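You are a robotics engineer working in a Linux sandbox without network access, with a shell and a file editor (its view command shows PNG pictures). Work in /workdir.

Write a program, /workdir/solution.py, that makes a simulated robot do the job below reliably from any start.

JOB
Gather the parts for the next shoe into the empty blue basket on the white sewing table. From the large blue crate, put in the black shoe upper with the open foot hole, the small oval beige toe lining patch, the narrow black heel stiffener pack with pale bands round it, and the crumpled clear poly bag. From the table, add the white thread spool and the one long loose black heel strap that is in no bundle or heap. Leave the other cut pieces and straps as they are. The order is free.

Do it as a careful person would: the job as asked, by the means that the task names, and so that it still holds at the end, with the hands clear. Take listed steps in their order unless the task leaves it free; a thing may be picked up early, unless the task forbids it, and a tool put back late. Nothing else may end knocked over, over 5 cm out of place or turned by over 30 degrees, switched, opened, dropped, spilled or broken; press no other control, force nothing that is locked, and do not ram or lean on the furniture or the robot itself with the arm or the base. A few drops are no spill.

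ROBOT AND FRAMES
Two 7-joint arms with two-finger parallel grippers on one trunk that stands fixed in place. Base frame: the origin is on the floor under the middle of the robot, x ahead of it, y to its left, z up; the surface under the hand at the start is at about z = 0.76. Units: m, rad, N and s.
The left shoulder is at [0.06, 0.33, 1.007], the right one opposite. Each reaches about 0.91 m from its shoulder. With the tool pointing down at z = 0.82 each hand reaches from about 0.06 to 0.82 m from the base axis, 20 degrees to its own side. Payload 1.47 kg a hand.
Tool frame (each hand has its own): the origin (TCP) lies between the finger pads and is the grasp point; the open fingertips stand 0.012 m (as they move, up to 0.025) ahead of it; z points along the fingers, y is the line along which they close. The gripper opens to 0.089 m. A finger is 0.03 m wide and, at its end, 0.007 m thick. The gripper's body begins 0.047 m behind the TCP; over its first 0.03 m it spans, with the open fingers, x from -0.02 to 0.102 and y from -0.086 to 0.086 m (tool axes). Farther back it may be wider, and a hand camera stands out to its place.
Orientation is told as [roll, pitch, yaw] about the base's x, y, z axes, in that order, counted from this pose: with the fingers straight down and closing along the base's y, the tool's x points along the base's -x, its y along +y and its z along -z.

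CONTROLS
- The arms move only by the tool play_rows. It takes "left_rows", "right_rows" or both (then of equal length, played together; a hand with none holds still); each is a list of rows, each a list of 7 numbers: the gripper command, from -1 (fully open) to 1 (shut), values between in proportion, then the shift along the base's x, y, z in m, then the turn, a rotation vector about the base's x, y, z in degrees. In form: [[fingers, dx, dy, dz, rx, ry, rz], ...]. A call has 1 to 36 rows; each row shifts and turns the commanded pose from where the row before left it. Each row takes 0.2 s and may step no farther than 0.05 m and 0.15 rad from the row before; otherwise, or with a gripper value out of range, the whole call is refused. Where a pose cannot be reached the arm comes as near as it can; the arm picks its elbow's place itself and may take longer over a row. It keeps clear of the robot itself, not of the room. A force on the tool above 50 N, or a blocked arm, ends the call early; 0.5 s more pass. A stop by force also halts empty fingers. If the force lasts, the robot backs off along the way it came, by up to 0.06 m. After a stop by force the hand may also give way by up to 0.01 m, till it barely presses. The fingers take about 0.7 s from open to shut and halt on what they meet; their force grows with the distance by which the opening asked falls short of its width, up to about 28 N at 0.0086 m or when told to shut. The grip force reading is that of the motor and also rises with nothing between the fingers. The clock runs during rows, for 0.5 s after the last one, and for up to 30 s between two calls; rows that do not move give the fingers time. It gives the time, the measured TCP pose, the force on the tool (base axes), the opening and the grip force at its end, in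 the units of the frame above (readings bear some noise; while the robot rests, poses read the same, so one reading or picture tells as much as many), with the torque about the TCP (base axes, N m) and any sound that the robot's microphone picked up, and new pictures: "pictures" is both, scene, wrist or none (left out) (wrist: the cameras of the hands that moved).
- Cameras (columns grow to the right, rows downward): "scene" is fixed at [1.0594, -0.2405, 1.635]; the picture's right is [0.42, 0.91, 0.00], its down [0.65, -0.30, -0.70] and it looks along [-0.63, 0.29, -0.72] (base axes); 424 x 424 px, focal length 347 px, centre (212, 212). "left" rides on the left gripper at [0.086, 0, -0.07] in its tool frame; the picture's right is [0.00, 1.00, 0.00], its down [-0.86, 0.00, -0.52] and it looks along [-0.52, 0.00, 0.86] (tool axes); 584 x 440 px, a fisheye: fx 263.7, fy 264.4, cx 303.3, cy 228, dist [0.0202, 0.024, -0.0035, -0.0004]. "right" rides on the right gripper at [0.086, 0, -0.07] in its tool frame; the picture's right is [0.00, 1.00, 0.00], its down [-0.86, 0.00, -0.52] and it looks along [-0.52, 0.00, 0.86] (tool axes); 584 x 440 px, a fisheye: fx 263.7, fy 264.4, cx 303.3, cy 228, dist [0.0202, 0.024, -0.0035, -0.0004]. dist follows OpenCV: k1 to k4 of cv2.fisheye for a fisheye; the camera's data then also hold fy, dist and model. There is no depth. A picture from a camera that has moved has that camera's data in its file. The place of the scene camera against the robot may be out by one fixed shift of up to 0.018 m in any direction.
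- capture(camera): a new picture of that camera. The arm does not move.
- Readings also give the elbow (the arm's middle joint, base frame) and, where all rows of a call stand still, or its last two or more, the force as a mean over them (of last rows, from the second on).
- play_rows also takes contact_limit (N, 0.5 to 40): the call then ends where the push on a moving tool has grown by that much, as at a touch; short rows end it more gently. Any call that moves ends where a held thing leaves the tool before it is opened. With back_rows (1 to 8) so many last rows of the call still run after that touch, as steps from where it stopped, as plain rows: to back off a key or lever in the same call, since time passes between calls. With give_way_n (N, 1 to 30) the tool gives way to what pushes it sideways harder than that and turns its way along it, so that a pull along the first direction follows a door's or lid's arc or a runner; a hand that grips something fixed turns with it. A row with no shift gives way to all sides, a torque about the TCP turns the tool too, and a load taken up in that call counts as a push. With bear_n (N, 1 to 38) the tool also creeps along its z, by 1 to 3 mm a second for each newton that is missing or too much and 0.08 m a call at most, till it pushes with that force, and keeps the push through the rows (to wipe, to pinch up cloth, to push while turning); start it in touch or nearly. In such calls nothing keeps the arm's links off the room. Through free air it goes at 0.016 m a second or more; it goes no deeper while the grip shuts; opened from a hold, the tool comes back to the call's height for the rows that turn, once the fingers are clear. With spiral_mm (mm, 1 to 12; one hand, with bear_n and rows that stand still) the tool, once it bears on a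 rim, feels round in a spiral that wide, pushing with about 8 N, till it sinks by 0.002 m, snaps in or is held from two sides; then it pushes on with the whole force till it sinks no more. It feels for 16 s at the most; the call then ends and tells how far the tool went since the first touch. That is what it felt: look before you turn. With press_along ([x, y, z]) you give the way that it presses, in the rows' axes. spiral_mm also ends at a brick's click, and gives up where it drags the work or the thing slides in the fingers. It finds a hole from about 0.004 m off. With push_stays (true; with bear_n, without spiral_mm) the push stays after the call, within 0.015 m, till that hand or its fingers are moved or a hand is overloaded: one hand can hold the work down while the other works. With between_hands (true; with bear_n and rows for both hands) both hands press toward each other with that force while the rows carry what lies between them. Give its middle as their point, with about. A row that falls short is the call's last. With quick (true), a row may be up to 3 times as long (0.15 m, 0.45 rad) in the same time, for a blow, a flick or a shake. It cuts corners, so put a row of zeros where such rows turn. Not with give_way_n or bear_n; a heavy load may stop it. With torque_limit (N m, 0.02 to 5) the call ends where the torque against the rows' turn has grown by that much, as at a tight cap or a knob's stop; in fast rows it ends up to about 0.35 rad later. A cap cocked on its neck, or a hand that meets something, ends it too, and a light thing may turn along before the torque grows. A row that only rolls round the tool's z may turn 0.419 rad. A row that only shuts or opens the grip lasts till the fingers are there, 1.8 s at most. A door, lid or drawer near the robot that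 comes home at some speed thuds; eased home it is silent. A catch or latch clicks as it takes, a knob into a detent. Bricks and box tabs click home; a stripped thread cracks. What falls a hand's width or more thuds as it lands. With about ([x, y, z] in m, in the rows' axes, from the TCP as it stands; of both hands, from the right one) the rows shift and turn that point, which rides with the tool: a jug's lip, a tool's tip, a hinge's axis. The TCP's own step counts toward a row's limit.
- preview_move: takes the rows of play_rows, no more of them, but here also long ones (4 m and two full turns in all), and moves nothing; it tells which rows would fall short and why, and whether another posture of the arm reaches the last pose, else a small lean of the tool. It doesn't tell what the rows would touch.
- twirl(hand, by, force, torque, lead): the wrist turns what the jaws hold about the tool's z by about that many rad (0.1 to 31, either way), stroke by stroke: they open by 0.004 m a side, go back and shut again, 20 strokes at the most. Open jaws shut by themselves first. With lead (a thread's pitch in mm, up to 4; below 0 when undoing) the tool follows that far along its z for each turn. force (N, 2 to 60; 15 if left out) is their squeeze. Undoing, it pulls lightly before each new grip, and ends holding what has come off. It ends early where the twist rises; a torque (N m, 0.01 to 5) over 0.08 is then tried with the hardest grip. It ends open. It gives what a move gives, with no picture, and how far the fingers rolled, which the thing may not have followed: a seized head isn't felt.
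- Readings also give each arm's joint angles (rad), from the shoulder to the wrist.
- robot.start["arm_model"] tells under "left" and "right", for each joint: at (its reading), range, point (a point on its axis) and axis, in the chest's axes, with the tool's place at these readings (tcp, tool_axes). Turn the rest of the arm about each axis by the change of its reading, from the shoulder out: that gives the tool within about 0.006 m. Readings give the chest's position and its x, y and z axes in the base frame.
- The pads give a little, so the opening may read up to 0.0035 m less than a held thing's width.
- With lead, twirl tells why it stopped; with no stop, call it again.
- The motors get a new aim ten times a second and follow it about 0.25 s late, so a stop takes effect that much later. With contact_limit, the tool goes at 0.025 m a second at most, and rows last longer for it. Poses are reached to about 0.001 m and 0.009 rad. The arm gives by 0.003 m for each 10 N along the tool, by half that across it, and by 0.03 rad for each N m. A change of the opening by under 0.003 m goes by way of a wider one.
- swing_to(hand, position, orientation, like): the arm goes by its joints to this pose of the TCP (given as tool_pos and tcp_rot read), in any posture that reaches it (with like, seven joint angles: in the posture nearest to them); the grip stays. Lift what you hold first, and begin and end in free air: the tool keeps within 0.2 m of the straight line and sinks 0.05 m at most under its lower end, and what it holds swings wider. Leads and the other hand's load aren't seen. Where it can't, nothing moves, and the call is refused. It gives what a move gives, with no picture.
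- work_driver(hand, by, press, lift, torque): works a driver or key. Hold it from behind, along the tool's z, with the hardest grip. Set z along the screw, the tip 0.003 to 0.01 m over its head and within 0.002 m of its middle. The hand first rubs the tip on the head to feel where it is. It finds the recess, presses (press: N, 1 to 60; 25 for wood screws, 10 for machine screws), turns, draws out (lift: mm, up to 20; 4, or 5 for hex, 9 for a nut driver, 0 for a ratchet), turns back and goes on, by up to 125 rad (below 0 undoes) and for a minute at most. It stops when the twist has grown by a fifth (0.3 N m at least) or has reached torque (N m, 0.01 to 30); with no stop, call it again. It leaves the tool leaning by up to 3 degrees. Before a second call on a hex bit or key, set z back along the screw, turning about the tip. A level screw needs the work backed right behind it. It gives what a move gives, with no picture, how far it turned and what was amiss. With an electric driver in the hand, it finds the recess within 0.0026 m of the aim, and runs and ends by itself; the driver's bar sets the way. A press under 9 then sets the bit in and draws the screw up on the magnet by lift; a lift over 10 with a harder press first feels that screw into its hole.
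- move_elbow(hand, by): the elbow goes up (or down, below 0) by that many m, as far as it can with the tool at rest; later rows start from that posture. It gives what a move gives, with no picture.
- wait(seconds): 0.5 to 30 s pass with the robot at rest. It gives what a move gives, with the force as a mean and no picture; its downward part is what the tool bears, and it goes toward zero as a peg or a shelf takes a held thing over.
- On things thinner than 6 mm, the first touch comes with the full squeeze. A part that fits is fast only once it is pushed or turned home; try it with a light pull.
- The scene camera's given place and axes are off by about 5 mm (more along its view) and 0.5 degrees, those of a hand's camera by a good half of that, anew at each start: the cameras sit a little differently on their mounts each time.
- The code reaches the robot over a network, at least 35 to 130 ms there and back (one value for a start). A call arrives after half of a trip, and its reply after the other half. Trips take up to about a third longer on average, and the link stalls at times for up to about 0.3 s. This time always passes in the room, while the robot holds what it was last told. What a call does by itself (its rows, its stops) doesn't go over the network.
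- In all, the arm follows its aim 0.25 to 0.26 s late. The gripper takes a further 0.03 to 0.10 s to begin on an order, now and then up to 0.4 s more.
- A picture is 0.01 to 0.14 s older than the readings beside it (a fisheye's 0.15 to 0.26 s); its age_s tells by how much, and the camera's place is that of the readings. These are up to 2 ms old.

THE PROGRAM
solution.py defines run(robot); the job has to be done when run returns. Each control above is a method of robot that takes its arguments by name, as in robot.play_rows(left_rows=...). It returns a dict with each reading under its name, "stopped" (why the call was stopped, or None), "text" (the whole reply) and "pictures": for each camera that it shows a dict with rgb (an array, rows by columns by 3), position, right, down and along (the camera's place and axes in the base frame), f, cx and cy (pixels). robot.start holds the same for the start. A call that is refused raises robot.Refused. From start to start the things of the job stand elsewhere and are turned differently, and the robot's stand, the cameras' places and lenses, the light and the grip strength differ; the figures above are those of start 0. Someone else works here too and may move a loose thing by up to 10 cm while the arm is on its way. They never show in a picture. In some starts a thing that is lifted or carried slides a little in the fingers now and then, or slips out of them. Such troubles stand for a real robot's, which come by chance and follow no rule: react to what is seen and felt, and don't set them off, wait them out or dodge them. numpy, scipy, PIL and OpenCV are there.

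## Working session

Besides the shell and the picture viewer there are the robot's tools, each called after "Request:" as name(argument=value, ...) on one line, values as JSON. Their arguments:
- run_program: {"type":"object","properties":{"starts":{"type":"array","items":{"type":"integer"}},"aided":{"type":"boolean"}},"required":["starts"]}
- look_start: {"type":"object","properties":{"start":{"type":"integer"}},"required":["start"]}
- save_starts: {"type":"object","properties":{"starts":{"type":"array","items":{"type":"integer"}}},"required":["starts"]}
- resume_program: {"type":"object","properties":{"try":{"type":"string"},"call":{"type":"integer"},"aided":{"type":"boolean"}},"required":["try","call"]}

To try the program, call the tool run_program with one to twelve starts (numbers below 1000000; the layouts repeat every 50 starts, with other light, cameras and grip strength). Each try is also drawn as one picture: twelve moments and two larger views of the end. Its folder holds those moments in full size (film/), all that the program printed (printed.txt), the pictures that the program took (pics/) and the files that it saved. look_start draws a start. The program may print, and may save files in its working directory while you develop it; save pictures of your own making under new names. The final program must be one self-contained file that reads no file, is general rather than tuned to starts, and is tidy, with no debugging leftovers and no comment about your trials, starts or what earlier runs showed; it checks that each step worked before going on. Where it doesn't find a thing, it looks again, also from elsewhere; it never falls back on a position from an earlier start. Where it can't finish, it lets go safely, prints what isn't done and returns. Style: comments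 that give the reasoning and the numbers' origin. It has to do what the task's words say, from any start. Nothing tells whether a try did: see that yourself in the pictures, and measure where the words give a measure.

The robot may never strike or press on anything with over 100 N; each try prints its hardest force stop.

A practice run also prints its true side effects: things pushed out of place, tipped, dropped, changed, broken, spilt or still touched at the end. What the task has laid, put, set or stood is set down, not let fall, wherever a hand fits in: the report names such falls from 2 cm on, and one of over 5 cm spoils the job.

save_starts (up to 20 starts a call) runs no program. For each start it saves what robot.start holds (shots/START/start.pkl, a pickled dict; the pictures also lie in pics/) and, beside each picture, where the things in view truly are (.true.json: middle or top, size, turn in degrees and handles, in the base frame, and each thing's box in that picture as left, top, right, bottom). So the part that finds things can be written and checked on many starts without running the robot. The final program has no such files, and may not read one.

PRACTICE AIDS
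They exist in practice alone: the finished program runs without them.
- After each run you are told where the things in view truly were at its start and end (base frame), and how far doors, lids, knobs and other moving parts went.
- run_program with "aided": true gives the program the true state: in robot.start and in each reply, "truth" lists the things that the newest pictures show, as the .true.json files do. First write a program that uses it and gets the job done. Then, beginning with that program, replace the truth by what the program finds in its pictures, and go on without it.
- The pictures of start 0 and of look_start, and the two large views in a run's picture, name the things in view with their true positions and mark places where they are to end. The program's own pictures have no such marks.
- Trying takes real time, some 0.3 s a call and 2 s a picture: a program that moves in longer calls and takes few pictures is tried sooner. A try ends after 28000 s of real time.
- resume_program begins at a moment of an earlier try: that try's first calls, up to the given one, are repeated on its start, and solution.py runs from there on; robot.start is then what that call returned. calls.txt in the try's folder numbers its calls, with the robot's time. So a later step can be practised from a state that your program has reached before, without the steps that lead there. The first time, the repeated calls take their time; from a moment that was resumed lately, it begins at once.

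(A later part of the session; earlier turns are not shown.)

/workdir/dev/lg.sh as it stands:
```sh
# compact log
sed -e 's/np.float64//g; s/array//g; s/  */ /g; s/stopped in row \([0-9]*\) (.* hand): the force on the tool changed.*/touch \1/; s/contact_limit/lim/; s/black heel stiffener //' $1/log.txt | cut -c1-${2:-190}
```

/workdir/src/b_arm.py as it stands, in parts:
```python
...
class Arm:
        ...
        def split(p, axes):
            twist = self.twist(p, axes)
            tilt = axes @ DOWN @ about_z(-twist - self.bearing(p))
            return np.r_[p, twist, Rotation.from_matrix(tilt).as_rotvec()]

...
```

Request:
run_program(starts=[211,212,213,216,217,219,220,223,228,231])

```text
start 211: the program ran to its end; ended at 336 s after 152 calls; force stops 0; side effects: none; picture: runs/031_start211/film.png
truly, at the start (base frame, m): shoe upper middle [0.536, 0.403, 0.674]; blue basket middle [0.375, -0.235, 0.813], turned -87.0 degrees; toe lining patch middle [0.648, 0.194, 0.719]; black heel stiffener pack middle [0.679, 0.197, 0.689], turned -90.0 degrees; empty poly bag middle [0.78, 0.28, 0.676]; white thread spool middle [0.581, -0.111, 0.786], turned 59.0 degrees; long loose heel strap middle [0.616, -0.054, 0.761]
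truly, at the end (base frame, m): shoe upper middle [0.411, -0.208, 0.78]; blue basket middle [0.374, -0.23, 0.813], turned -87.0 degrees; toe lining patch middle [0.417, -0.238, 0.768]; black heel stiffener pack middle [0.318, -0.192, 0.794], turned 175.0 degrees; empty poly bag middle [0.389, -0.181, 0.803]; white thread spool middle [0.346, -0.318, 0.79], turned 99.0 degrees; long loose heel strap middle [0.41, -0.171, 0.768]; pre-tension knob middle [0.654, -0.477, 1.115], turned to 0.0 degrees (shut -60.0, open 60.0); cut quarter piece middle [0.71, 0.44, 0.662]; cut quarter piece middle [0.715, 0.43, 0.66]; cut quarter piece middle [0.675, 0.45, 0.661]; stitch length dial middle [0.66, -0.62, 1.112], turned to 0.0 degrees (shut -60.0, open 60.0); presser lifter middle [0.633, -0.508, 1.034], turned to -0.0 degrees (shut 0.0, open 60.0); thread tension knob middle [0.651, -0.478, 1.062], turned to 0.0 degrees (shut -60.0, open 60.0); red basket middle [0.988, 0.324, 0.829], turned -27.0 degrees; cut quarter piece middle [0.69, 0.49, 0.664]
truly, parts that move: pre-tension knob turns from -60 (shut) to 60 (open) degrees: 0 at the start, 0 to 0 on the way, 0 at the end; stitch length dial turns from -60 (shut) to 60 (open) degrees: 0 at the start, 0 to 0 on the way, 0 at the end; presser lifter turns from 0 (shut) to 60 (open) degrees: -0 at the start, -0 to -0 on the way, -0 at the end; thread tension knob turns from -60 (shut) to 60 (open) degrees: 0 at the start, 0 to 0 on the way, 0 at the end; green sew key slides from 0 (shut) to 2 (open) mm: -0 at the start, -0 to -0 on the way, -0 at the end; counter reset key slides from 0 (shut) to 2 (open) mm: -0 at the start, -0 to -0 on the way, -0 at the end; speed dial turns from -60 (shut) to 60 (open) degrees: -60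 at the start, -60 to -60 on the way, -60 at the end; yellow lamp key slides from 0 (shut) to 2 (open) mm: -0 at the start, -0 to -0 on the way, -0 at the end
All six parts are in the basket.
wall 1018

start 212: the program ran to its end; ended at 329 s after 153 calls; force stops 0; side effects: none; picture: runs/031_start212/film.png
truly, at the start (base frame, m): shoe upper middle [0.536, 0.503, 0.674]; blue basket middle [0.359, -0.067, 0.813], turned -103.0 degrees; toe lining patch middle [0.648, 0.294, 0.719]; black heel stiffener pack middle [0.679, 0.297, 0.689], turned -90.0 degrees; empty poly bag middle [0.78, 0.38, 0.676]; white thread spool middle [0.724, 0.093, 0.786], turned 176.0 degrees; long loose heel strap middle [0.616, 0.046, 0.761]; eye guard middle [0.673, -0.313, 0.988], turned to 0.0 degrees (shut 0.0, open 80.0); pink-lined heel strap middle [0.732, -0.019, 0.778]; pink-lined heel strap middle [0.732, -0.001, 0.773]; pink-lined heel strap middle [0.735, -0.003, 0.776]; pink-lined heel strap middle [0.735, -0.016, 0.773]; banded heel strap middle [0.733, -0.001, 0.767]; pink-lined heel strap middle [0.742, -0.031, 0.778]; banded heel strap middle [0.743, -0.015, 0.776]; pink-lined heel strap middle [0.729, -0.003, 0.762]
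truly, at the end (base frame, m): shoe upper middle [0.403, -0.06, 0.779]; blue basket middle [0.359, -0.067, 0.813], turned -103.0 degrees; toe lining patch middle [0.403, -0.103, 0.768]; black heel stiffener pack middle [0.314, -0.016, 0.794], turned 162.0 degrees; empty poly bag middle [0.383, -0.018, 0.8]; white thread spool middle [0.304, -0.158, 0.79], turned 157.0 degrees; long loose heel strap middle [0.418, -0.03, 0.772]; pre-tension knob middle [0.654, -0.377, 1.115], turned to 0.0 degrees (shut -60.0, open 60.0); cut quarter piece middle [0.71, 0.54, 0.662]; cut quarter piece middle [0.715, 0.53, 0.66]; cut quarter piece middle [0.675, 0.55, 0.661]; presser lifter middle [0.633, -0.408, 1.034], turned to -0.0 degrees (shut 0.0, open 60.0); thread tension knob middle [0.651, -0.378, 1.062], turned to 0.0 degrees (shut -60.0, open 60.0); red basket middle [0.988, 0.424, 0.829], turned -27.0 degrees; cut quarter piece middle [0.69, 0.59, 0.664]; stitch length dial middle [0.66, -0.52, 1.112], turned to 0.0 degrees (shut -60.0, open 60.0)
truly, parts that move: eye guard turns from 0 (shut) to 80 (open) degrees: 0 at the start, 0 to 0 on the way, 0 at the end; thread tension knob turns from -60 (shut) to 60 (open) degrees: 0 at the start, 0 to 0 on the way, 0 at the end; pre-tension knob turns from -60 (shut) to 60 (open) degrees: 0 at the start, 0 to 0 on the way, 0 at the end; presser lifter turns from 0 (shut) to 60 (open) degrees: -0 at the start, -0 to -0 on the way, -0 at the end; stitch length dial turns from -60 (shut) to 60 (open) degrees: 0 at the start, 0 to 0 on the way, 0 at the end; presser roller turns from 0 (shut) to 360 (open) degrees: 0 at the start, 0 to 0 on the way, 0 at the end; presser bar slides from 0 (shut) to 13 (open) mm: -0 at the start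, -0 to -0 on the way, -0 at the end
All six parts are in the basket.
wall 974

start 213: the program ran to its end; ended at 341 s after 155 calls; force stops 0; side effects: none; picture: runs/031_start213/film.png
truly, at the start (base frame, m): shoe upper middle [0.536, 0.503, 0.674]; blue basket middle [0.374, -0.238, 0.813], turned 177.0 degrees; toe lining patch middle [0.648, 0.294, 0.719]; black heel stiffener pack middle [0.679, 0.297, 0.689], turned -90.0 degrees; empty poly bag middle [0.78, 0.38, 0.676]; white thread spool middle [0.572, 0.042, 0.789], turned 138.0 degrees; long loose heel strap middle [0.616, 0.046, 0.761]
truly, at the end (base frame, m): shoe upper middle [0.39, -0.285, 0.78]; blue basket middle [0.374, -0.238, 0.813], turned 177.0 degrees; toe lining patch middle [0.379, -0.293, 0.769]; black heel stiffener pack middle [0.334, -0.184, 0.794], turned -88.0 degrees; empty poly bag middle [0.342, -0.284, 0.81]; white thread spool middle [0.474, -0.209, 0.79], turned -2.0 degrees; stitch length dial middle [0.66, -0.52, 1.112], turned to 0.0 degrees (shut -60.0, open 60.0); cut quarter piece middle [0.71, 0.54, 0.662]; cut quarter piece middle [0.715, 0.53, 0.66]; cut quarter piece middle [0.675, 0.55, 0.661]; red basket middle [0.989, 0.424, 0.829], turned -27.0 degrees; green sew key middle [0.639, -0.601, 1.032], slid to -0.0 (shut 0.0, open 0.002); cut quarter piece middle [0.69, 0.59, 0.664]; counter reset key middle [0.639, -0.633, 1.032], slid to -0.0 (shut 0.0, open 0.002); cut quarter piece middle [0.71, 0.6, 0.661]; yellow lamp key middle [0.639, -0.666, 1.032], slid to -0.0 (shut 0.0, open 0.002)
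truly, parts that move: stitch length dial turns from -60 (shut) to 60 (open) degrees: 0 at the start, 0 to 0 on the way, 0 at the end; green sew key slides from 0 (shut) to 2 (open) mm: -0 at the start, -0 to -0 on the way, -0 at the end; counter reset key slides from 0 (shut) to 2 (open) mm: -0 at the start, -0 to -0 on the way, -0 at the end; yellow lamp key slides from 0 (shut) to 2 (open) mm: -0 at the start, -0 to -0 on the way, -0 at the end; presser lifter turns from 0 (shut) to 60 (open) degrees: -0 at the start, -0 to -0 on the way, -0 at the end; speed dial turns from -60 (shut) to 60 (open) degrees: -60 at the start, -60 to -60 on the way, -60 at the end; thread tension knob turns from -60 (shut) to 60 (open) degrees: 0 at the start, 0 to 0 on the way, 0 at the end; winder shaft turns from 0 (shut) to 360 (open) degrees: 0 at the start, 0 to 0 on the way, 0 at the end
All six parts are in the basket.
wall 991

start 216: the program ran to its end; ended at 337 s after 153 calls; force stops 0; side effects: none; picture: runs/031_start216/film.png
truly, at the start (base frame, m): shoe upper middle [0.536, 0.454, 0.674]; blue basket middle [0.331, -0.112, 0.813], turned 80.0 degrees; toe lining patch middle [0.648, 0.244, 0.719]; black heel stiffener pack middle [0.679, 0.247, 0.689], turned -90.0 degrees; empty poly bag middle [0.78, 0.33, 0.676]; white thread spool middle [0.571, -0.013, 0.789], turned 157.0 degrees; long loose heel strap middle [0.615, -0.003, 0.761]
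truly, at the end (base frame, m): shoe upper middle [0.378, -0.105, 0.78]; blue basket middle [0.331, -0.112, 0.813], turned 80.0 degrees; toe lining patch middle [0.369, -0.13, 0.769]; black heel stiffener pack middle [0.284, -0.064, 0.794], turned 165.0 degrees; empty poly bag middle [0.382, -0.091, 0.811]; white thread spool middle [0.281, -0.204, 0.79], turned -122.0 degrees; cut quarter piece middle [0.71, 0.49, 0.662]; cut quarter piece middle [0.715, 0.48, 0.66]; cut quarter piece middle [0.675, 0.5, 0.661]; pre-tension knob middle [0.654, -0.427, 1.115], turned to 0.0 degrees (shut -60.0, open 60.0); presser lifter middle [0.633, -0.458, 1.034], turned to -0.0 degrees (shut 0.0, open 60.0); red basket middle [0.988, 0.374, 0.829], turned -27.0 degrees; cut quarter piece middle [0.69, 0.54, 0.664]; thread tension knob middle [0.651, -0.428, 1.062], turned to 0.0 degrees (shut -60.0, open 60.0); cut quarter piece middle [0.71, 0.55, 0.661]; black insole board pack middle [0.626, 0.45, 0.617], turned -90.0 degrees
truly, parts that move: pre-tension knob turns from -60 (shut) to 60 (open) degrees: 0 at the start, 0 to 0 on the way, 0 at the end; presser lifter turns from 0 (shut) to 60 (open) degrees: -0 at the start, -0 to -0 on the way, -0 at the end; thread tension knob turns from -60 (shut) to 60 (open) degrees: 0 at the start, 0 to 0 on the way, 0 at the end; stitch length dial turns from -60 (shut) to 60 (open) degrees: 0 at the start, 0 to 0 on the way, 0 at the end; eye guard turns from 0 (shut) to 80 (open) degrees: 0 at the start, 0 to 0 on the way, 0 at the end; green sew key slides from 0 (shut) to 2 (open) mm: -0 at the start, -0 to -0 on the way, -0 at the end; presser roller turns from 0 (shut) to 360 (open) degrees: 0 at the start, 0 to 0 on the way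, 0 at the end; presser bar slides from 0 (shut) to 13 (open) mm: -0 at the start, -0 to -0 on the way, -0 at the end
All six parts are in the basket.
wall 984

start 217: the program ran to its end; ended at 342 s after 156 calls; force stops 0; side effects: none; picture: runs/031_start217/film.png
truly, at the start (base frame, m): shoe upper middle [0.536, 0.454, 0.674]; blue basket middle [0.363, -0.247, 0.813], turned -15.0 degrees; toe lining patch middle [0.648, 0.244, 0.719]; black heel stiffener pack middle [0.679, 0.247, 0.689], turned -90.0 degrees; empty poly bag middle [0.78, 0.33, 0.676]; white thread spool middle [0.581, 0.034, 0.786], turned -102.0 degrees; long loose heel strap middle [0.616, -0.004, 0.761]; pre-tension knob middle [0.654, -0.427, 1.115], turned to 0.0 degrees (shut -60.0, open 60.0); thread tension knob middle [0.651, -0.428, 1.062], turned to 0.0 degrees (shut -60.0, open 60.0)
truly, at the end (base frame, m): shoe upper middle [0.355, -0.289, 0.78]; blue basket middle [0.363, -0.247, 0.813], turned -15.0 degrees; toe lining patch middle [0.349, -0.291, 0.77]; black heel stiffener pack middle [0.338, -0.18, 0.794], turned -99.0 degrees; empty poly bag middle [0.326, -0.257, 0.811]; white thread spool middle [0.456, -0.239, 0.79], turned 177.0 degrees; stitch length dial middle [0.66, -0.57, 1.112], turned to 0.0 degrees (shut -60.0, open 60.0); cut quarter piece middle [0.71, 0.49, 0.662]; cut quarter piece middle [0.675, 0.5, 0.661]; cut quarter piece middle [0.715, 0.48, 0.66]; cut quarter piece middle [0.69, 0.54, 0.664]; red basket middle [0.988, 0.374, 0.829], turned -27.0 degrees; pre-tension knob middle [0.654, -0.427, 1.115], turned to 0.0 degrees (shut -60.0, open 60.0); presser lifter middle [0.633, -0.458, 1.034], turned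 to -0.0 degrees (shut 0.0, open 60.0); green sew key middle [0.639, -0.651, 1.032], slid to -0.0 (shut 0.0, open 0.002); cut quarter piece middle [0.71, 0.55, 0.661]
truly, parts that move: pre-tension knob turns from -60 (shut) to 60 (open) degrees: 0 at the start, 0 to 0 on the way, 0 at the end; thread tension knob turns from -60 (shut) to 60 (open) degrees: 0 at the start, 0 to 0 on the way, 0 at the end; stitch length dial turns from -60 (shut) to 60 (open) degrees: 0 at the start, 0 to 0 on the way, 0 at the end; presser lifter turns from 0 (shut) to 60 (open) degrees: -0 at the start, -0 to -0 on the way, -0 at the end; green sew key slides from 0 (shut) to 2 (open) mm: -0 at the start, -0 to -0 on the way, -0 at the end; counter reset key slides from 0 (shut) to 2 (open) mm: -0 at the start, -0 to -0 on the way, -0 at the end; yellow lamp key slides from 0 (shut) to 2 (open) mm: -0 at the start, -0 to -0 on the way, -0 at the end; speed dial turns from -60 (shut) to 60 (open) degrees: -60 at the start, -60 to -60 on the way, -60 at the end
All six parts are in the basket.
wall 996

start 219: the program ran to its end; ended at 321 s after 151 calls; force stops 0; side effects: none; picture: runs/031_start219/film.png
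truly, at the start (base frame, m): shoe upper middle [0.536, 0.403, 0.674]; blue basket middle [0.338, -0.067, 0.813], turned -86.0 degrees; toe lining patch middle [0.648, 0.194, 0.719]; black heel stiffener pack middle [0.679, 0.197, 0.689], turned -90.0 degrees; empty poly bag middle [0.78, 0.28, 0.676]; white thread spool middle [0.592, -0.015, 0.786], turned 161.0 degrees; long loose heel strap middle [0.616, -0.054, 0.761]
truly, at the end (base frame, m): shoe upper middle [0.375, -0.044, 0.78]; blue basket middle [0.337, -0.066, 0.813], turned -86.0 degrees; toe lining patch middle [0.387, -0.074, 0.768]; black heel stiffener pack middle [0.278, -0.029, 0.794], turned -179.0 degrees; empty poly bag middle [0.358, -0.015, 0.806]; white thread spool middle [0.311, -0.153, 0.79], turned -159.0 degrees; long loose heel strap middle [0.376, 0.0, 0.767]; cut quarter piece middle [0.71, 0.44, 0.662]; cut quarter piece middle [0.715, 0.43, 0.66]; cut quarter piece middle [0.675, 0.45, 0.661]; red basket middle [0.988, 0.324, 0.829], turned -27.0 degrees; cut quarter piece middle [0.69, 0.49, 0.664]; thread tension knob middle [0.651, -0.478, 1.062], turned to 0.0 degrees (shut -60.0, open 60.0); cut quarter piece middle [0.71, 0.5, 0.661]; black insole board pack middle [0.626, 0.4, 0.617], turned -90.0 degrees; presser lifter middle [0.633, -0.508, 1.034], turned to -0.0 degrees (shut 0.0, open 60.0)
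truly, parts that move: pre-tension knob turns from -60 (shut) to 60 (open) degrees: 0 at the start, 0 to 0 on the way, 0 at the end; thread tension knob turns from -60 (shut) to 60 (open) degrees: 0 at the start, 0 to 0 on the way, 0 at the end; presser lifter turns from 0 (shut) to 60 (open) degrees: -0 at the start, -0 to -0 on the way, -0 at the end; eye guard turns from 0 (shut) to 80 (open) degrees: 0 at the start, 0 to 0 on the way, 0 at the end; stitch length dial turns from -60 (shut) to 60 (open) degrees: 0 at the start, 0 to 0 on the way, 0 at the end
All six parts are in the basket.
wall 972

start 220: the program ran to its end; ended at 324 s after 155 calls; force stops 0; side effects: black heel stiffener pack was let fall 4 cm into its place; picture: runs/031_start220/film.png
truly, at the start (base frame, m): shoe upper middle [0.536, 0.503, 0.674]; blue basket middle [0.347, -0.023, 0.813], turned 92.0 degrees; toe lining patch middle [0.648, 0.294, 0.719]; black heel stiffener pack middle [0.679, 0.297, 0.689], turned -90.0 degrees; empty poly bag middle [0.78, 0.38, 0.676]; white thread spool middle [0.563, 0.039, 0.789], turned -8.0 degrees; long loose heel strap middle [0.616, 0.046, 0.761]; eye guard middle [0.673, -0.313, 0.988], turned to 0.0 degrees (shut 0.0, open 80.0); pre-tension knob middle [0.654, -0.377, 1.115], turned to 0.0 degrees (shut -60.0, open 60.0); needle bar middle [0.722, -0.312, 1.016], slid to 0.0 (shut 0.0, open 0.032); thread tension knob middle [0.651, -0.378, 1.062], turned to 0.0 degrees (shut -60.0, open 60.0); presser bar middle [0.738, -0.304, 0.994], slid to -0.0 (shut 0.0, open 0.013); presser roller middle [0.722, -0.306, 0.944], turned to 0.0 degrees (shut 0.0, open 360.0); presser lifter middle [0.633, -0.408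, 1.034], turned to -0.0 degrees (shut 0.0, open 60.0); pink-lined heel strap middle [0.732, -0.019, 0.778]; banded heel strap middle [0.72, -0.093, 0.773]
truly, at the end (base frame, m): shoe upper middle [0.387, -0.007, 0.78]; blue basket middle [0.347, -0.023, 0.813], turned 92.0 degrees; toe lining patch middle [0.393, -0.032, 0.768]; black heel stiffener pack middle [0.295, 0.016, 0.794], turned 172.0 degrees; empty poly bag middle [0.367, 0.004, 0.805]; white thread spool middle [0.317, -0.103, 0.79], turned 72.0 degrees; pre-tension knob middle [0.654, -0.377, 1.115], turned to 0.0 degrees (shut -60.0, open 60.0); cut quarter piece middle [0.71, 0.54, 0.662]; cut quarter piece middle [0.715, 0.53, 0.66]; cut quarter piece middle [0.675, 0.55, 0.661]; thread tension knob middle [0.651, -0.378, 1.062], turned to 0.0 degrees (shut -60.0, open 60.0); cut quarter piece middle [0.69, 0.59, 0.664]; presser lifter middle [0.633, -0.408, 1.034], turned to -0.0 degrees (shut 0.0, open 60.0); red basket middle [0.988, 0.424, 0.829], turned -27.0 degrees; cut quarter piece middle [0.71, 0.6, 0.661]; black insole board pack middle [0.626, 0.5, 0.617], turned -90.0 degrees
truly, parts that move: eye guard turns from 0 (shut) to 80 (open) degrees: 0 at the start, 0 to 0 on the way, 0 at the end; pre-tension knob turns from -60 (shut) to 60 (open) degrees: 0 at the start, 0 to 0 on the way, 0 at the end; needle bar slides from 0 (shut) to 32 (open) mm: 0 at the start, 0 to 0 on the way, 0 at the end; thread tension knob turns from -60 (shut) to 60 (open) degrees: 0 at the start, 0 to 0 on the way, 0 at the end; presser bar slides from 0 (shut) to 13 (open) mm: -0 at the start, -0 to -0 on the way, -0 at the end; presser roller turns from 0 (shut) to 360 (open) degrees: 0 at the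 start, 0 to 0 on the way, 0 at the end; presser lifter turns from 0 (shut) to 60 (open) degrees: -0 at the start, -0 to -0 on the way, -0 at the end; stitch length dial turns from -60 (shut) to 60 (open) degrees: 0 at the start, 0 to 0 on the way, 0 at the end
All six parts are in the basket.
wall 939

start 223: the program ran to its end; ended at 328 s after 154 calls; force stops 0; side effects: none; picture: runs/031_start223/film.png
truly, at the start (base frame, m): shoe upper middle [0.536, 0.453, 0.674]; blue basket middle [0.328, -0.139, 0.813], turned -97.0 degrees; toe lining patch middle [0.648, 0.244, 0.719]; black heel stiffener pack middle [0.679, 0.247, 0.689], turned -90.0 degrees; empty poly bag middle [0.78, 0.33, 0.676]; white thread spool middle [0.576, 0.007, 0.788], turned -94.0 degrees; long loose heel strap middle [0.615, -0.005, 0.761]
truly, at the end (base frame, m): shoe upper middle [0.374, -0.12, 0.78]; blue basket middle [0.328, -0.139, 0.813], turned -97.0 degrees; toe lining patch middle [0.385, -0.158, 0.769]; black heel stiffener pack middle [0.273, -0.092, 0.794], turned 168.0 degrees; empty poly bag middle [0.375, -0.124, 0.809]; white thread spool middle [0.28, -0.234, 0.79], turned -15.0 degrees; cut quarter piece middle [0.71, 0.49, 0.662]; cut quarter piece middle [0.715, 0.48, 0.66]; cut quarter piece middle [0.675, 0.5, 0.661]; pre-tension knob middle [0.654, -0.427, 1.115], turned to 0.0 degrees (shut -60.0, open 60.0); presser lifter middle [0.633, -0.458, 1.034], turned to -0.0 degrees (shut 0.0, open 60.0); cut quarter piece middle [0.69, 0.54, 0.664]; red basket middle [0.988, 0.374, 0.829], turned -27.0 degrees; thread tension knob middle [0.651, -0.428, 1.062], turned to 0.0 degrees (shut -60.0, open 60.0); cut quarter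 piece middle [0.71, 0.55, 0.661]; black insole board pack middle [0.626, 0.45, 0.617], turned -90.0 degrees
truly, parts that move: pre-tension knob turns from -60 (shut) to 60 (open) degrees: 0 at the start, 0 to 0 on the way, 0 at the end; presser lifter turns from 0 (shut) to 60 (open) degrees: -0 at the start, -0 to -0 on the way, -0 at the end; thread tension knob turns from -60 (shut) to 60 (open) degrees: 0 at the start, 0 to 0 on the way, 0 at the end; stitch length dial turns from -60 (shut) to 60 (open) degrees: 0 at the start, 0 to 0 on the way, 0 at the end; green sew key slides from 0 (shut) to 2 (open) mm: -0 at the start, -0 to -0 on the way, -0 at the end; eye guard turns from 0 (shut) to 80 (open) degrees: 0 at the start, 0 to 0 on the way, 0 at the end; counter reset key slides from 0 (shut) to 2 (open) mm: -0 at the start, -0 to -0 on the way, -0 at the end; presser roller turns from 0 (shut) to 360 (open) degrees: 0 at the start, 0 to 0 on the way, 0 at the end
All six parts are in the basket.
wall 968

start 228: the program ran to its end; ended at 443 s after 206 calls; force stops 0; side effects: none; picture: runs/031_start228/film.png
truly, at the start (base frame, m): shoe upper middle [0.536, 0.454, 0.674]; blue basket middle [0.359, -0.213, 0.813], turned -176.0 degrees; toe lining patch middle [0.648, 0.244, 0.719]; black heel stiffener pack middle [0.679, 0.247, 0.689], turned -90.0 degrees; empty poly bag middle [0.78, 0.33, 0.676]; white thread spool middle [0.588, -0.038, 0.786], turned 90.0 degrees; long loose heel strap middle [0.616, -0.004, 0.761]; eye guard middle [0.674, -0.362, 0.988], turned to 0.0 degrees (shut 0.0, open 80.0); pre-tension knob middle [0.654, -0.427, 1.115], turned to 0.0 degrees (shut -60.0, open 60.0); thread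 tension knob middle [0.651, -0.428, 1.062], turned to 0.0 degrees (shut -60.0, open 60.0); needle bar middle [0.722, -0.362, 1.016], slid to 0.0 (shut 0.0, open 0.032); presser bar middle [0.738, -0.354, 0.994], slid to -0.0 (shut 0.0, open 0.013); presser lifter middle [0.633, -0.458, 1.034], turned to -0.0 degrees (shut 0.0, open 60.0); presser roller middle [0.722, -0.356, 0.944], turned to 0.0 degrees (shut 0.0, open 360.0)
truly, at the end (base frame, m): shoe upper middle [0.38, -0.254, 0.779]; blue basket middle [0.359, -0.213, 0.813], turned -176.0 degrees; toe lining patch middle [0.38, -0.26, 0.773]; black heel stiffener pack middle [0.316, -0.169, 0.794], turned -86.0 degrees; empty poly bag middle [0.467, 0.144, 0.755]; white thread spool middle [0.457, -0.167, 0.79], turned -50.0 degrees; stitch length dial middle [0.66, -0.57, 1.112], turned to 0.0 degrees (shut -60.0, open 60.0); pre-tension knob middle [0.654, -0.427, 1.115], turned to 0.0 degrees (shut -60.0, open 60.0); presser lifter middle [0.633, -0.458, 1.034], turned to -0.0 degrees (shut 0.0, open 60.0); eye guard middle [0.674, -0.362, 0.988], turned to 0.0 degrees (shut 0.0, open 80.0); thread tension knob middle [0.651, -0.428, 1.062], turned to 0.0 degrees (shut -60.0, open 60.0); speed dial middle [0.633, -0.662, 0.981], turned to -60.0 degrees (shut -60.0, open 60.0); presser roller middle [0.722, -0.356, 0.944], turned to 0.0 degrees (shut 0.0, open 360.0); strap snippet middle [0.624, -0.354, 0.761]; presser bar middle [0.738, -0.354, 0.994], slid to -0.0 (shut 0.0, open 0.013); feed wheel middle [0.722, -0.356, 0.918], turned to 0.0 degrees (shut 0.0, open 360.0)
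truly, parts that move: eye guard turns from 0 (shut) to 80 (open) degrees: 0 at the start, 0 to 0 on the way, 0 at the end; pre-tension knob turns from -60 (shut) to 60 (open) degrees: 0 at the start, 0 to 0 on the way, 0 at the end; thread tension knob turns from -60 (shut) to 60 (open) degrees: 0 at the start, 0 to 0 on the way, 0 at the end; needle bar slides from 0 (shut) to 32 (open) mm: 0 at the start, 0 to 0 on the way, 0 at the end; presser bar slides from 0 (shut) to 13 (open) mm: -0 at the start, -0 to -0 on the way, -0 at the end; presser lifter turns from 0 (shut) to 60 (open) degrees: -0 at the start, -0 to -0 on the way, -0 at the end; presser roller turns from 0 (shut) to 360 (open) degrees: 0 at the start, 0 to 0 on the way, 0 at the end; stitch length dial turns from -60 (shut) to 60 (open) degrees: 0 at the start, 0 to 0 on the way, 0 at the end
white thread spool: the fingers are empty
white thread spool: it was not found
Not seen in the basket: white thread spool
wall 1239

start 231: the program ran to its end; ended at 353 s after 156 calls; force stops 0; side effects: none; picture: runs/031_start231/film.png
truly, at the start (base frame, m): shoe upper middle [0.536, 0.404, 0.674]; blue basket middle [0.37, -0.276, 0.813], turned -6.0 degrees; toe lining patch middle [0.648, 0.194, 0.719]; black heel stiffener pack middle [0.679, 0.197, 0.689], turned -90.0 degrees; empty poly bag middle [0.78, 0.28, 0.676]; white thread spool middle [0.713, 0.02, 0.786], turned -96.0 degrees; long loose heel strap middle [0.616, -0.054, 0.761]
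truly, at the end (base frame, m): shoe upper middle [0.388, -0.323, 0.779]; blue basket middle [0.37, -0.276, 0.813], turned -6.0 degrees; toe lining patch middle [0.376, -0.335, 0.77]; black heel stiffener pack middle [0.336, -0.212, 0.794], turned -91.0 degrees; empty poly bag middle [0.338, -0.329, 0.805]; white thread spool middle [0.47, -0.254, 0.79], turned -96.0 degrees; stitch length dial middle [0.66, -0.62, 1.112], turned to 0.0 degrees (shut -60.0, open 60.0); cut quarter piece middle [0.71, 0.44, 0.662]; cut quarter piece middle [0.715, 0.43, 0.66]; cut quarter piece middle [0.675, 0.45, 0.661]; pre-tension knob middle [0.654, -0.477, 1.115], turned to 0.0 degrees (shut -60.0, open 60.0); cut quarter piece middle [0.69, 0.49, 0.664]; presser lifter middle [0.633, -0.508, 1.034], turned to -0.0 degrees (shut 0.0, open 60.0); red basket middle [0.988, 0.324, 0.829], turned -27.0 degrees; cut quarter piece middle [0.71, 0.5, 0.661]; thread tension knob middle [0.651, -0.478, 1.062], turned to 0.0 degrees (shut -60.0, open 60.0)
truly, parts that move: stitch length dial turns from -60 (shut) to 60 (open) degrees: 0 at the start, 0 to 0 on the way, 0 at the end; pre-tension knob turns from -60 (shut) to 60 (open) degrees: 0 at the start, 0 to 0 on the way, 0 at the end; presser lifter turns from 0 (shut) to 60 (open) degrees: -0 at the start, -0 to -0 on the way, -0 at the end; thread tension knob turns from -60 (shut) to 60 (open) degrees: 0 at the start, 0 to 0 on the way, 0 at the end; green sew key slides from 0 (shut) to 2 (open) mm: -0 at the start, -0 to -0 on the way, -0 at the end; counter reset key slides from 0 (shut) to 2 (open) mm: -0 at the start, -0 to -0 on the way, -0 at the end; yellow lamp key slides from 0 (shut) to 2 (open) mm: -0 at the start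, -0 to -0 on the way, -0 at the end; speed dial turns from -60 (shut) to 60 (open) degrees: -60 at the start, -60 to -60 on the way, -60 at the end
All six parts are in the basket.
wall 1080
```

```bash
cd /workdir && sh dev/lg.sh runs/031_start220 200 | awk '/== approach close pack/{c++} c>=1' | awk '/== approach close empty/{exit} {print}' | sed 's/ q \[[^]]*\]//' | cut -c1-150 | sed -n 9,32p; echo; sh dev/lg.sh runs/031_start228 260 | awk '/== approach close empty/{c++} c>=1' | sed 's/ q \[[^]]*\]//' | cut -c1-170 | sed -n 10,62p
```

```text
107 221.9 play l 5 [0.6728 0.2988 0.83 ] [ -0. 0. -180.] F [-0.2, -0.5, 1.2] gap 0.089 0.1 
108 222.6 play l 1 {'pictures': 'wrist'} [0.6724 0.2993 0.8296] [ 0. 0. -180.] F [-0.1, 0.0, 0.0] gap 0.089 0.1 
 FIND pack (([0.6785, 0.2967]), 1, 0.19, 0.066, 0.659, False) {'pack': [0.947]} true None
109 225.1 play l 5 [0.678 0.2972 0.7477] [ 0. 0. -179.] F [-0.1, -0.1, 0.7] gap 0.089 0.1 
110 226.4 play l 3 [0.6788 0.3051 0.7316] [ 20. -0. -179.] F [0.2, 0.5, -0.3] gap 0.089 0.1 
111 228.2 play l 6 {'lim': 3} [0.6791 0.306 0.7099] [ 20. -0. -179.] F [-0.5, 1.6, -0.7] gap 0.089 0.1 touch 6
112 235.2 play l 32 {'bear_n': 5} [0.6787 0.3158 0.6978] [ 20. -0. -180.] F [0.4, -3.4, 3.9] gap 0.089 0.1 
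113 236.4 play l 3 [0.6777 0.319 0.7169] [ -0. 0. -179.] F [0.5, 1.3, 0.0] gap 0.089 0.1 
114 237.3 play l 2 {'lim': 4} [0.6786 0.3168 0.707 ] [ -0. 0. -179.] F [0.8, -0.2, 0.3] gap 0.089 0.0 
115 238.8 play l 1 [0.679 0.3164 0.7091] [ -0. 0. -179.] F [1.4, -1.6, 0.2] gap 0.065 28.1 
116 240.5 play l 5 [0.6779 0.3172 0.7674] [ -0. 0. -179.] F [0.0, -0.5, -3.2] gap 0.065 27.7 
117 245.4 play l 21 [0.3111 0.0134 0.9396] [-0. 0. 92.] F [0.2, 0.3, -4.4] gap 0.065 27.5 
== basket_has_moved watch
118 246.2 play r 1 {'pictures': 'wrist'} [ 0.3117 -0.3431 1.2233] [ 0. -25. 84.] F [0.0, -0.2, 0.6] gap 0.0886 0.0 
 BASKET [ 0.3465 -0.0237] 91.8 {'watch': 0.52} true None {'black': 0.0124, 'beige': 0.0026, 'pale': 0.0017}
119 250.9 play l 21 {'lim': 4} [0.3112 0.0129 0.8545] [-0. 0. 92.] F [-0.2, -0.8, -2.3] gap 0.065 27.4 touch 19
== basket_has_moved watch
120 251.6 play r 1 {'pictures': 'wrist'} [ 0.3117 -0.3431 1.2233] [ 0. -25. 84.] F [0.8, -0.5, 0.1] gap 0.0886 0.0 
 BASKET [ 0.3465 -0.0237] 91.8 {'watch': 0.52} true None {'black': 0.0124, 'beige': 0.0026, 'pale': 0.0017}
121 253.5 play l 4 [0.3115 0.0126 0.8547] [-0. 0. 92.] F [-0.3, -0.2, -0.2] gap 0.0795 0.0 
122 255.3 play l 6 [0.3111 0.0127 0.9304] [-0. 0. 92.] F [-0.1, 0.0, 0.1] gap 0.0795 0.1 
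== look_in_basket check
123 256.2 play l 2 [0.3111 0.0132 1.0005] [-0. 0. 92.] F [0.7, 0.5, -0.7] gap 0.0885 0.1 
124 257.8 swin l 0 [0.319 0.0109 1.0334] [ 0. 22. 129.] F [0.1, 0.1, 0.3] gap 0.0885 0.1 

132 278.3 play l 1 {'pictures': 'wrist'} [0.7062 0.3304 0.823 ] [ 0. -0. 60.] F [1.0, -0.2, 0.1] gap 0.0889 0.1 
 FIND empty poly bag (([0.7704, 0.3442]), 172, (0.149), (0.117), 0.659, False) {'bag': [[0.014, 0.149, 0.117, 0.98]]} true None
133 280.9 play l 7 [0.7252 0.3299 0.7477] [ -0. -16. 60.] F [1.1, -0.4, 0.4] gap 0.0697 0.1 
134 284.3 play l 16 {'lim': 3} [0.7259 0.3289 0.6818] [ 0. -16. 60.] F [0.3, -0.2, 0.3] gap 0.0697 0.2 touch 14
135 290.9 play l 6 {'bear_n': 2} [0.7254 0.3277 0.6871] [ -0. -16. 60.] F [0.0, 1.2, 1.9] gap 0.0042 4.1 
136 293.9 play l 11 [0.6463 0.3273 0.7471] [ 0. -16. 60.] F [-0.5, -0.1, 0.0] gap 0.0035 2.6 
137 301.9 play l 36 [ 0.3781 -0.1544 1.0601] [ 6. -9. -155.] F [-0.8, -0.2, -0.9] gap 0.0015 24.6 
138 303.8 play l 6 [ 0.3239 -0.2562 1.0605] [ -0. -16. -120.] F [1.2, -0.3, 0.7] gap 0.0015 25.3 
== basket_has_moved watch
139 304.6 play r 1 {'pictures': 'wrist'} [ 0.3141 -0.5284 1.2224] [ 0. -25. 82.] F [-0.1, 0.9, -0.6] gap 0.0886 0.1 
 BASKET [ 0.3601 -0.2131] 183.5 {'watch': 0.67} true None {'black': 0.0258, 'beige': 0.0035, 'pale': 0.0019}
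140 312.7 play l 36 {'lim': 4} [ 0.3458 -0.2485 0.8892] [ -0. -16. -120.] F [0.1, -0.6, -0.5] gap 0.0015 24.8 
141 315.4 play l 11 {'lim': 4} [ 0.3689 -0.2402 0.8438] [ -0. -16. -120.] F [0.0, -1.3, 0.2] gap 0.0015 24.9 
142 318.4 play l 16 {'lim': 4} [ 0.3682 -0.2415 0.7968] [ -0. -16. -120.] F [0.6, 0.2, 0.9] gap 0.0015 25.1 touch 12
== basket_has_moved watch
143 319.2 play r 1 {'pictures': 'wrist'} [ 0.3141 -0.5284 1.2224] [ 0. -25. 82.] F [0.4, 0.0, -0.2] gap 0.0886 0.0 
 BASKET [ 0.3601 -0.2131] 183.5 {'watch': 0.6} true None {'black': 0.0258, 'beige': 0.0035, 'pale': 0.0019}
144 320.5 play l 1 [ 0.3677 -0.2402 0.8006] [ -0. -16. -120.] F [-1.2, 0.7, -1.1] gap 0.0015 24.6 
145 322.4 play l 4 [ 0.3678 -0.2402 0.8009] [ -0. -16. -120.] F [-1.3, -0.2, 0.4] gap 0.0592 0.0 
146 324.3 play l 6 [ 0.3689 -0.2403 0.8773] [ 0. -16. -120.] F [-0.4, -0.4, 0.2] gap 0.0592 0.1 
== look_in_basket check
147 325.7 play l 4 [ 0.3674 -0.2405 1.0002] [ -0. -16. -120.] F [0.1, -1.0, -0.8] gap 0.0888 0.1 
148 328.7 swin l 0 [ 0.3395 -0.1747 1.0328] [ 0. 22. 119.] F [0.5, 0.3, -0.8] gap 0.0884 0.0 
149 329.5 play l 1 {'pictures': 'wrist'} [ 0.3384 -0.1745 1.0329] [ 0. 22. 119.] F [-0.3, 0.5, 0.5] gap 0.0884 0.0 
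 BASKET [ 0.3597 -0.2153] 4.5 {'basket': 0.56} true None {'black': 0.0245, 'beige': 0.004, 'pale': 0.0147}
== left_outside sweep
150 331.6 swin l 0 [0.3673 0.1612 1.0794] [ 0. 0. 151.] F [0.0, -0.3, -0.1] gap 0.0884 0.0 
151 334.1 swin l 0 [0.6267 0.0172 1.0003] [ 0. 10. 180.] F [-0.2, -0.4, -1.0] gap 0.0887 0.0 
152 335.6 play l 1 [0.6257 0.0175 0.9956] [ 0. 10. 180.] F [0.0, 1.0, -0.8] gap 0.0887 0.0 
153 336.4 play l 1 {'pictures': 'wrist'} [0.6257 0.0175 0.9955] [ 0. 10. 180.] F [-0.4, 0.6, 0.1] gap 0.0887 0.1 
154 338.8 swin l 0 [0.3663 0.1615 1.0799] [ -0. 0. 151.] F [0.3, 0.6, 0.9] gap 0.0887 0.1 
155 341.1 swin l 0 [0.6466 0.3558 1.0001] [ -0. 10. 180.] F [0.1, 0.7, -0.2] gap 0.0887 0.0 
156 342.6 play l 1 [0.6468 0.3573 0.9956] [ -0. 10. 180.] F [0.0, 0.1, -0.1] gap 0.0887 0.0 
157 343.4 play l 1 {'pictures': 'wrist'} [0.6468 0.3572 0.9956] [ -0. 10. 180.] F [-0.7, -0.4, -0.5] gap 0.0887 0.0 
 FIND white thread spool (([0.4535, 0.1129]), 0, 0.041, 0.041, 0.76, False) {'spool': 0.855} true None
 FIND long loose heel strap None {'strap': 0} true None
 FIND long loose heel strap None {'strap': 0} true None
 FIND toe lining patch None {'pack': [0.115, 0.2], 'tipped': [0.055, 0.0], 'patch': [[0.76, 0.136, 0.069, 0.68]]} true None
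 FIND toe lining patch None {'pack': [0.131, 0.099], 'tipped': [0.23, 0.049]} true None
 FIND shoe upper None {'upper': [0.563, 0.38]} true None
 FIND shoe upper None {'upper': [0.512, 0.208]} true None
 FIND pack None {'pack': [0.115, 0.2], 'tipped': [0.055, 0.0]} true None
 FIND pack None {'pack': [0.131, 0.099], 'tipped': [0.23, 0.049]} true None
 FIND empty poly bag None {} true None
 FIND empty poly bag None {} true None
== approach close white thread spool
== search search white thread spool
158 360.3 swin l 0 [0.3657 0.1603 1.0801] [ 0. 0. 151.] F [-0.8, 0.0, 0.2] gap 0.0887 0.0 
159 362.3 swin l 0 [0.6264 0.0169 1.0001] [ 0. 10. 180.] F [1.2, -0.2, 0.7] gap 0.0887 0.0 
160 363.1 play l 1 [0.6268 0.0182 0.9963] [ 0. 10. 180.] F [0.0, 0.0, -0.6] gap 0.0887 0.1 
161 363.9 play l 1 {'pictures': 'wrist'} [0.6267 0.0181 0.9964] [ 0. 10. 180.] F [-0.4, 0.2, -0.4] gap 0.0887 0.0 
 FIND white thread spool (([0.4536, 0.1131]), 0, 0.041, 0.041, 0.76, False) {'spool': 0.849} true None
162 368.1 swin l 0 [0.4537 0.1131 1.0003] [ -0. -8. 100.] F [-0.4, -0.6, -0.5] gap 0.0887 0.1 
```

```bash
cd /workdir && cat dev/mont.py | head -20; python3 - <<'EOF'
import json,glob
for r in ('runs/031_start228','runs/031_start220'):
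    P=sorted(glob.glob(r+'/pics/*.png'));L=[json.loads(l) for l in open(r+'/truth.jsonl')]
    print([ (p.split('/')[-1][:-4],l['label'][:12]) for p,l in zip(P,L)][-26:])
EOF
```

```text
import sys,cv2,numpy as np,glob
# usage: mont.py out cols scale gamma files...
out,cols,sc,gm=sys.argv[1],int(sys.argv[2]),float(sys.argv[3]),float(sys.argv[4])
ims=[]
for f in sys.argv[5:]:
    im=cv2.imread(f); im=(255*(im/255.)**gm).astype(np.uint8)
    im=cv2.resize(im,None,fx=sc,fy=sc,interpolation=cv2.INTER_CUBIC if sc>1 else cv2.INTER_AREA)
    cv2.putText(im,'/'.join(f.split('/')[-3:]).replace('/pics','').replace('.png',''),(3,14),0,0.5,(0,255,255),1); ims.append(im)
H=max(i.shape[0] for i in ims);W=max(i.shape[1] for i in ims)
ims=[np.pad(i,((0,H-i.shape[0]),(0,W-i.shape[1]),(0,0))) for i in ims]
while len(ims)%cols: ims.append(np.zeros_like(ims[0]))
cv2.imwrite(out,np.vstack([np.hstack(ims[r:r+cols]) for r in range(0,len(ims),cols)]))
[('128_left', 'check'), ('132_left', 'search black'), ('136_left', 'close black '), ('147_right', 'watch'), ('151_right', 'watch'), ('156_left', 'check'), ('161_left', 'search empty'), ('164_left', 'close empty '), ('172_right', 'watch'), ('177_right', 'watch'), ('183_left', 'check'), ('188_left', 'sweep'), ('192_left', 'sweep'), ('197_left', 'search white'), ('200_left', 'close white '), ('204_left', 'search white'), ('208_left', 'close white '), ('212_left', 'search white'), ('215_left', 'close white '), ('219_left', 'search white'), ('223_left', 'close white '), ('231_left', 'check'), ('236_left', 'search white'), ('238_left', 'search white'), ('241_left', 'search white'), ('245_left', 'check')]
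[('050_left', 'close long l'), ('058_right', 'watch'), ('063_right', 'watch'), ('071_left', 'check'), ('075_left', 'search toe l'), ('079_left', 'close toe li'), ('087_right', 'watch'), ('092_right', 'watch'), ('099_left', 'check'), ('104_left', 'search shoe '), ('107_left', 'close shoe u'), ('115_right', 'watch'), ('120_right', 'watch'), ('127_left', 'check'), ('131_left', 'search black'), ('135_left', 'close black '), ('146_right', 'watch'), ('149_right', 'watch'), ('154_left', 'check'), ('159_left', 'search empty'), ('162_left', 'close empty '), ('169_right', 'watch'), ('174_right', 'watch'), ('180_left', 'check'), ('184_left', 'sweep'), ('188_left', 'sweep')]
```

```bash
cd /workdir && R=runs/031_start228/pics; python3 dev/mont.py viz/m.png 2 1.0 0.8 $R/183_left.png $R/188_left.png runs/031_start220/pics/149_right.png runs/031_start220/pics/154_left.png
```

```text
(no output)
```

View /workdir/viz/m.png

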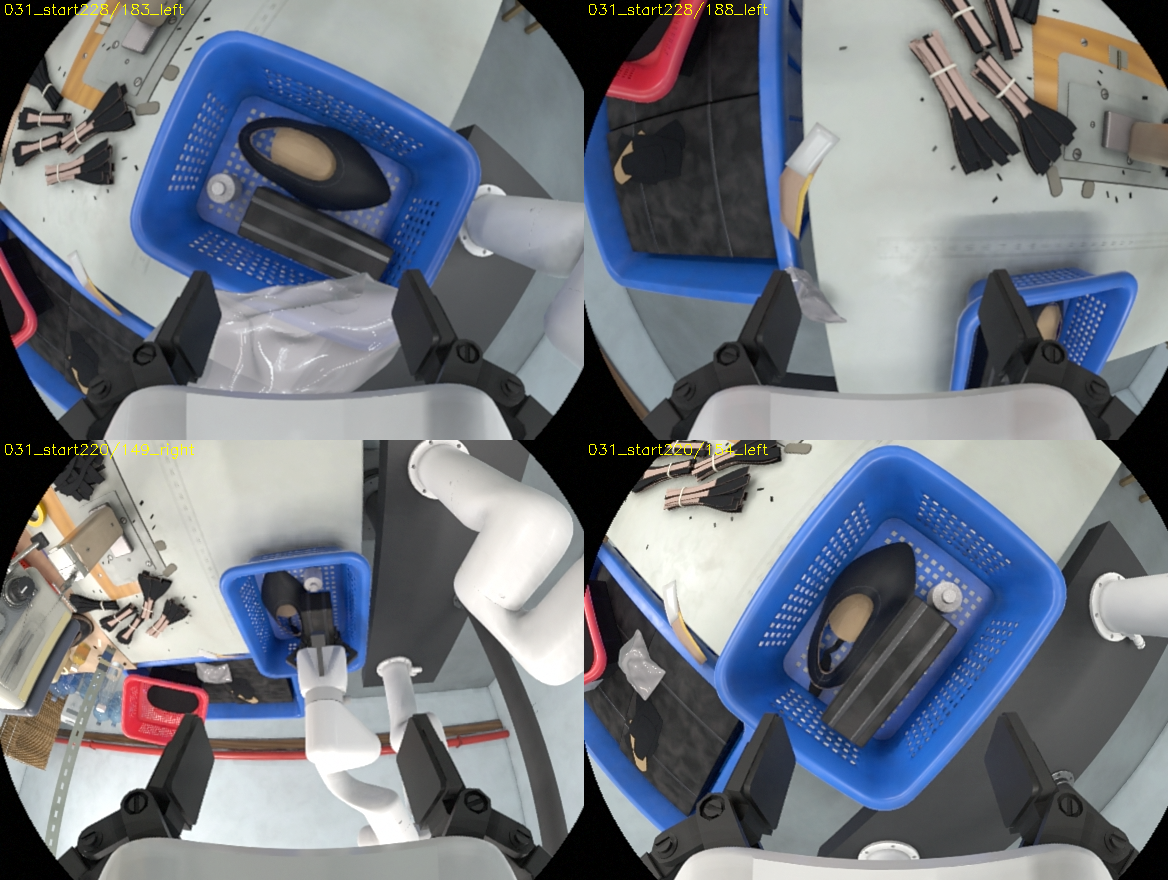

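```bash
cd /workdir && sh dev/lg.sh runs/031_start220 200 | awk '/== search search white/{c++} c>=1' | awk '/== approach close long/{exit} {print}' | sed 's/ q \[[^]]*\]//' | cut -c1-150 | sed -n 5,26p; R=runs/031_start228; python3 dev/mont.py viz/m.png 2 1.0 0.8 $R/pics/172_right.png $R/pics/177_right.png; ls $R/film
```

```text
 FIND white thread spool (([0.5617, 0.0384]), 0, 0.041, 0.041, 0.76, False) {'spool': 0.976} true None
12 22.3 swin l 0 [0.5614 0.0389 0.9995] [ 0. -8. 160.] F [0.0, 1.4, -0.2] gap 0.089 0.0 
13 23.2 play l 2 [0.5623 0.0386 0.9226] [ 0. -8. 160.] F [-0.8, -0.7, 0.4] gap 0.089 0.1 
14 24.0 play l 1 {'pictures': 'wrist'} [0.562 0.0387 0.9222] [ 0. -8. 160.] F [1.2, -0.4, 0.2] gap 0.089 0.0 
 FIND white thread spool (([0.5611, 0.0393]), 0, 0.041, 0.041, 0.76, False) {'spool': 0.973} true None
15 26.4 play l 5 [0.561 0.039 0.845] [ 0. -8. 160.] F [-0.6, 0.6, 0.6] gap 0.0748 0.1 
16 29.2 play l 11 {'lim': 4} [0.5609 0.039 0.7919] [ 0. -8. 160.] F [0.8, -0.3, -0.1] gap 0.0748 0.1 
17 30.4 play l 1 [0.5608 0.039 0.7918] [ 0. -8. 160.] F [-0.5, 0.1, 0.5] gap 0.0403 27.8 
18 32.1 play l 5 [0.5606 0.0392 0.8517] [ 0. -8. 160.] F [-0.1, 0.3, -1.0] gap 0.0403 27.7 
19 36.0 play l 16 [ 0.3163 -0.1238 0.9227] [ 0. -8. -120.] F [0.3, -0.1, -0.2] gap 0.0403 28.0 
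== basket_has_moved watch
20 36.8 play r 1 {'pictures': 'wrist'} [ 0.3117 -0.3431 1.2233] [ 0. -25. 84.] F [0.2, 0.0, 0.3] gap 0.0886 0.1 
 BASKET [ 0.3462 -0.0233] 91.8 {'watch': 0.51} true None {'black': 0.0, 'beige': 0.0, 'pale': 0.0}
21 42.1 play l 21 {'lim': 4} [ 0.3164 -0.1244 0.8212] [ 0. -8. -120.] F [-0.8, 0.0, -0.9] gap 0.0403 27.2 
22 44.2 play l 12 {'lim': 2} [ 0.3161 -0.1243 0.7934] [ 0. -8. -120.] F [0.2, 0.5, 1.3] gap 0.0403 27.9 touch 8
== basket_has_moved watch
23 44.9 play r 1 {'pictures': 'wrist'} [ 0.3117 -0.3431 1.2233] [ 0. -25. 84.] F [0.1, -0.8, 0.2] gap 0.0886 0.2 
 BASKET [ 0.3482 -0.0012] 91.2 {'watch': 0.5} true None {'black': 0.0, 'beige': 0.0, 'pale': 0.0}
24 47.1 play l 5 [ 0.3156 -0.1028 0.923 ] [ -0. -8. -120.] F [0.7, -0.4, 0.0] gap 0.0403 28.1 
== basket_has_moved watch
25 47.9 play r 1 {'pictures': 'wrist'} [ 0.3116 -0.3432 1.2233] [ 0. -25. 84.] F [0.1, 0.2, -0.3] gap 0.0886 0.1 
 BASKET [ 0.3482 -0.0012] 91.2 {'watch': 0.51} true None {'black': 0.0, 'beige': 0.0, 'pale': 0.0}
00_0s.png
01_24s.png
02_42s.png
03_69s.png
04_97s.png
05_120s.png
06_151s.png
07_178s.png
08_226s.png
09_291s.png
10_360s.png
11_443s.png
```

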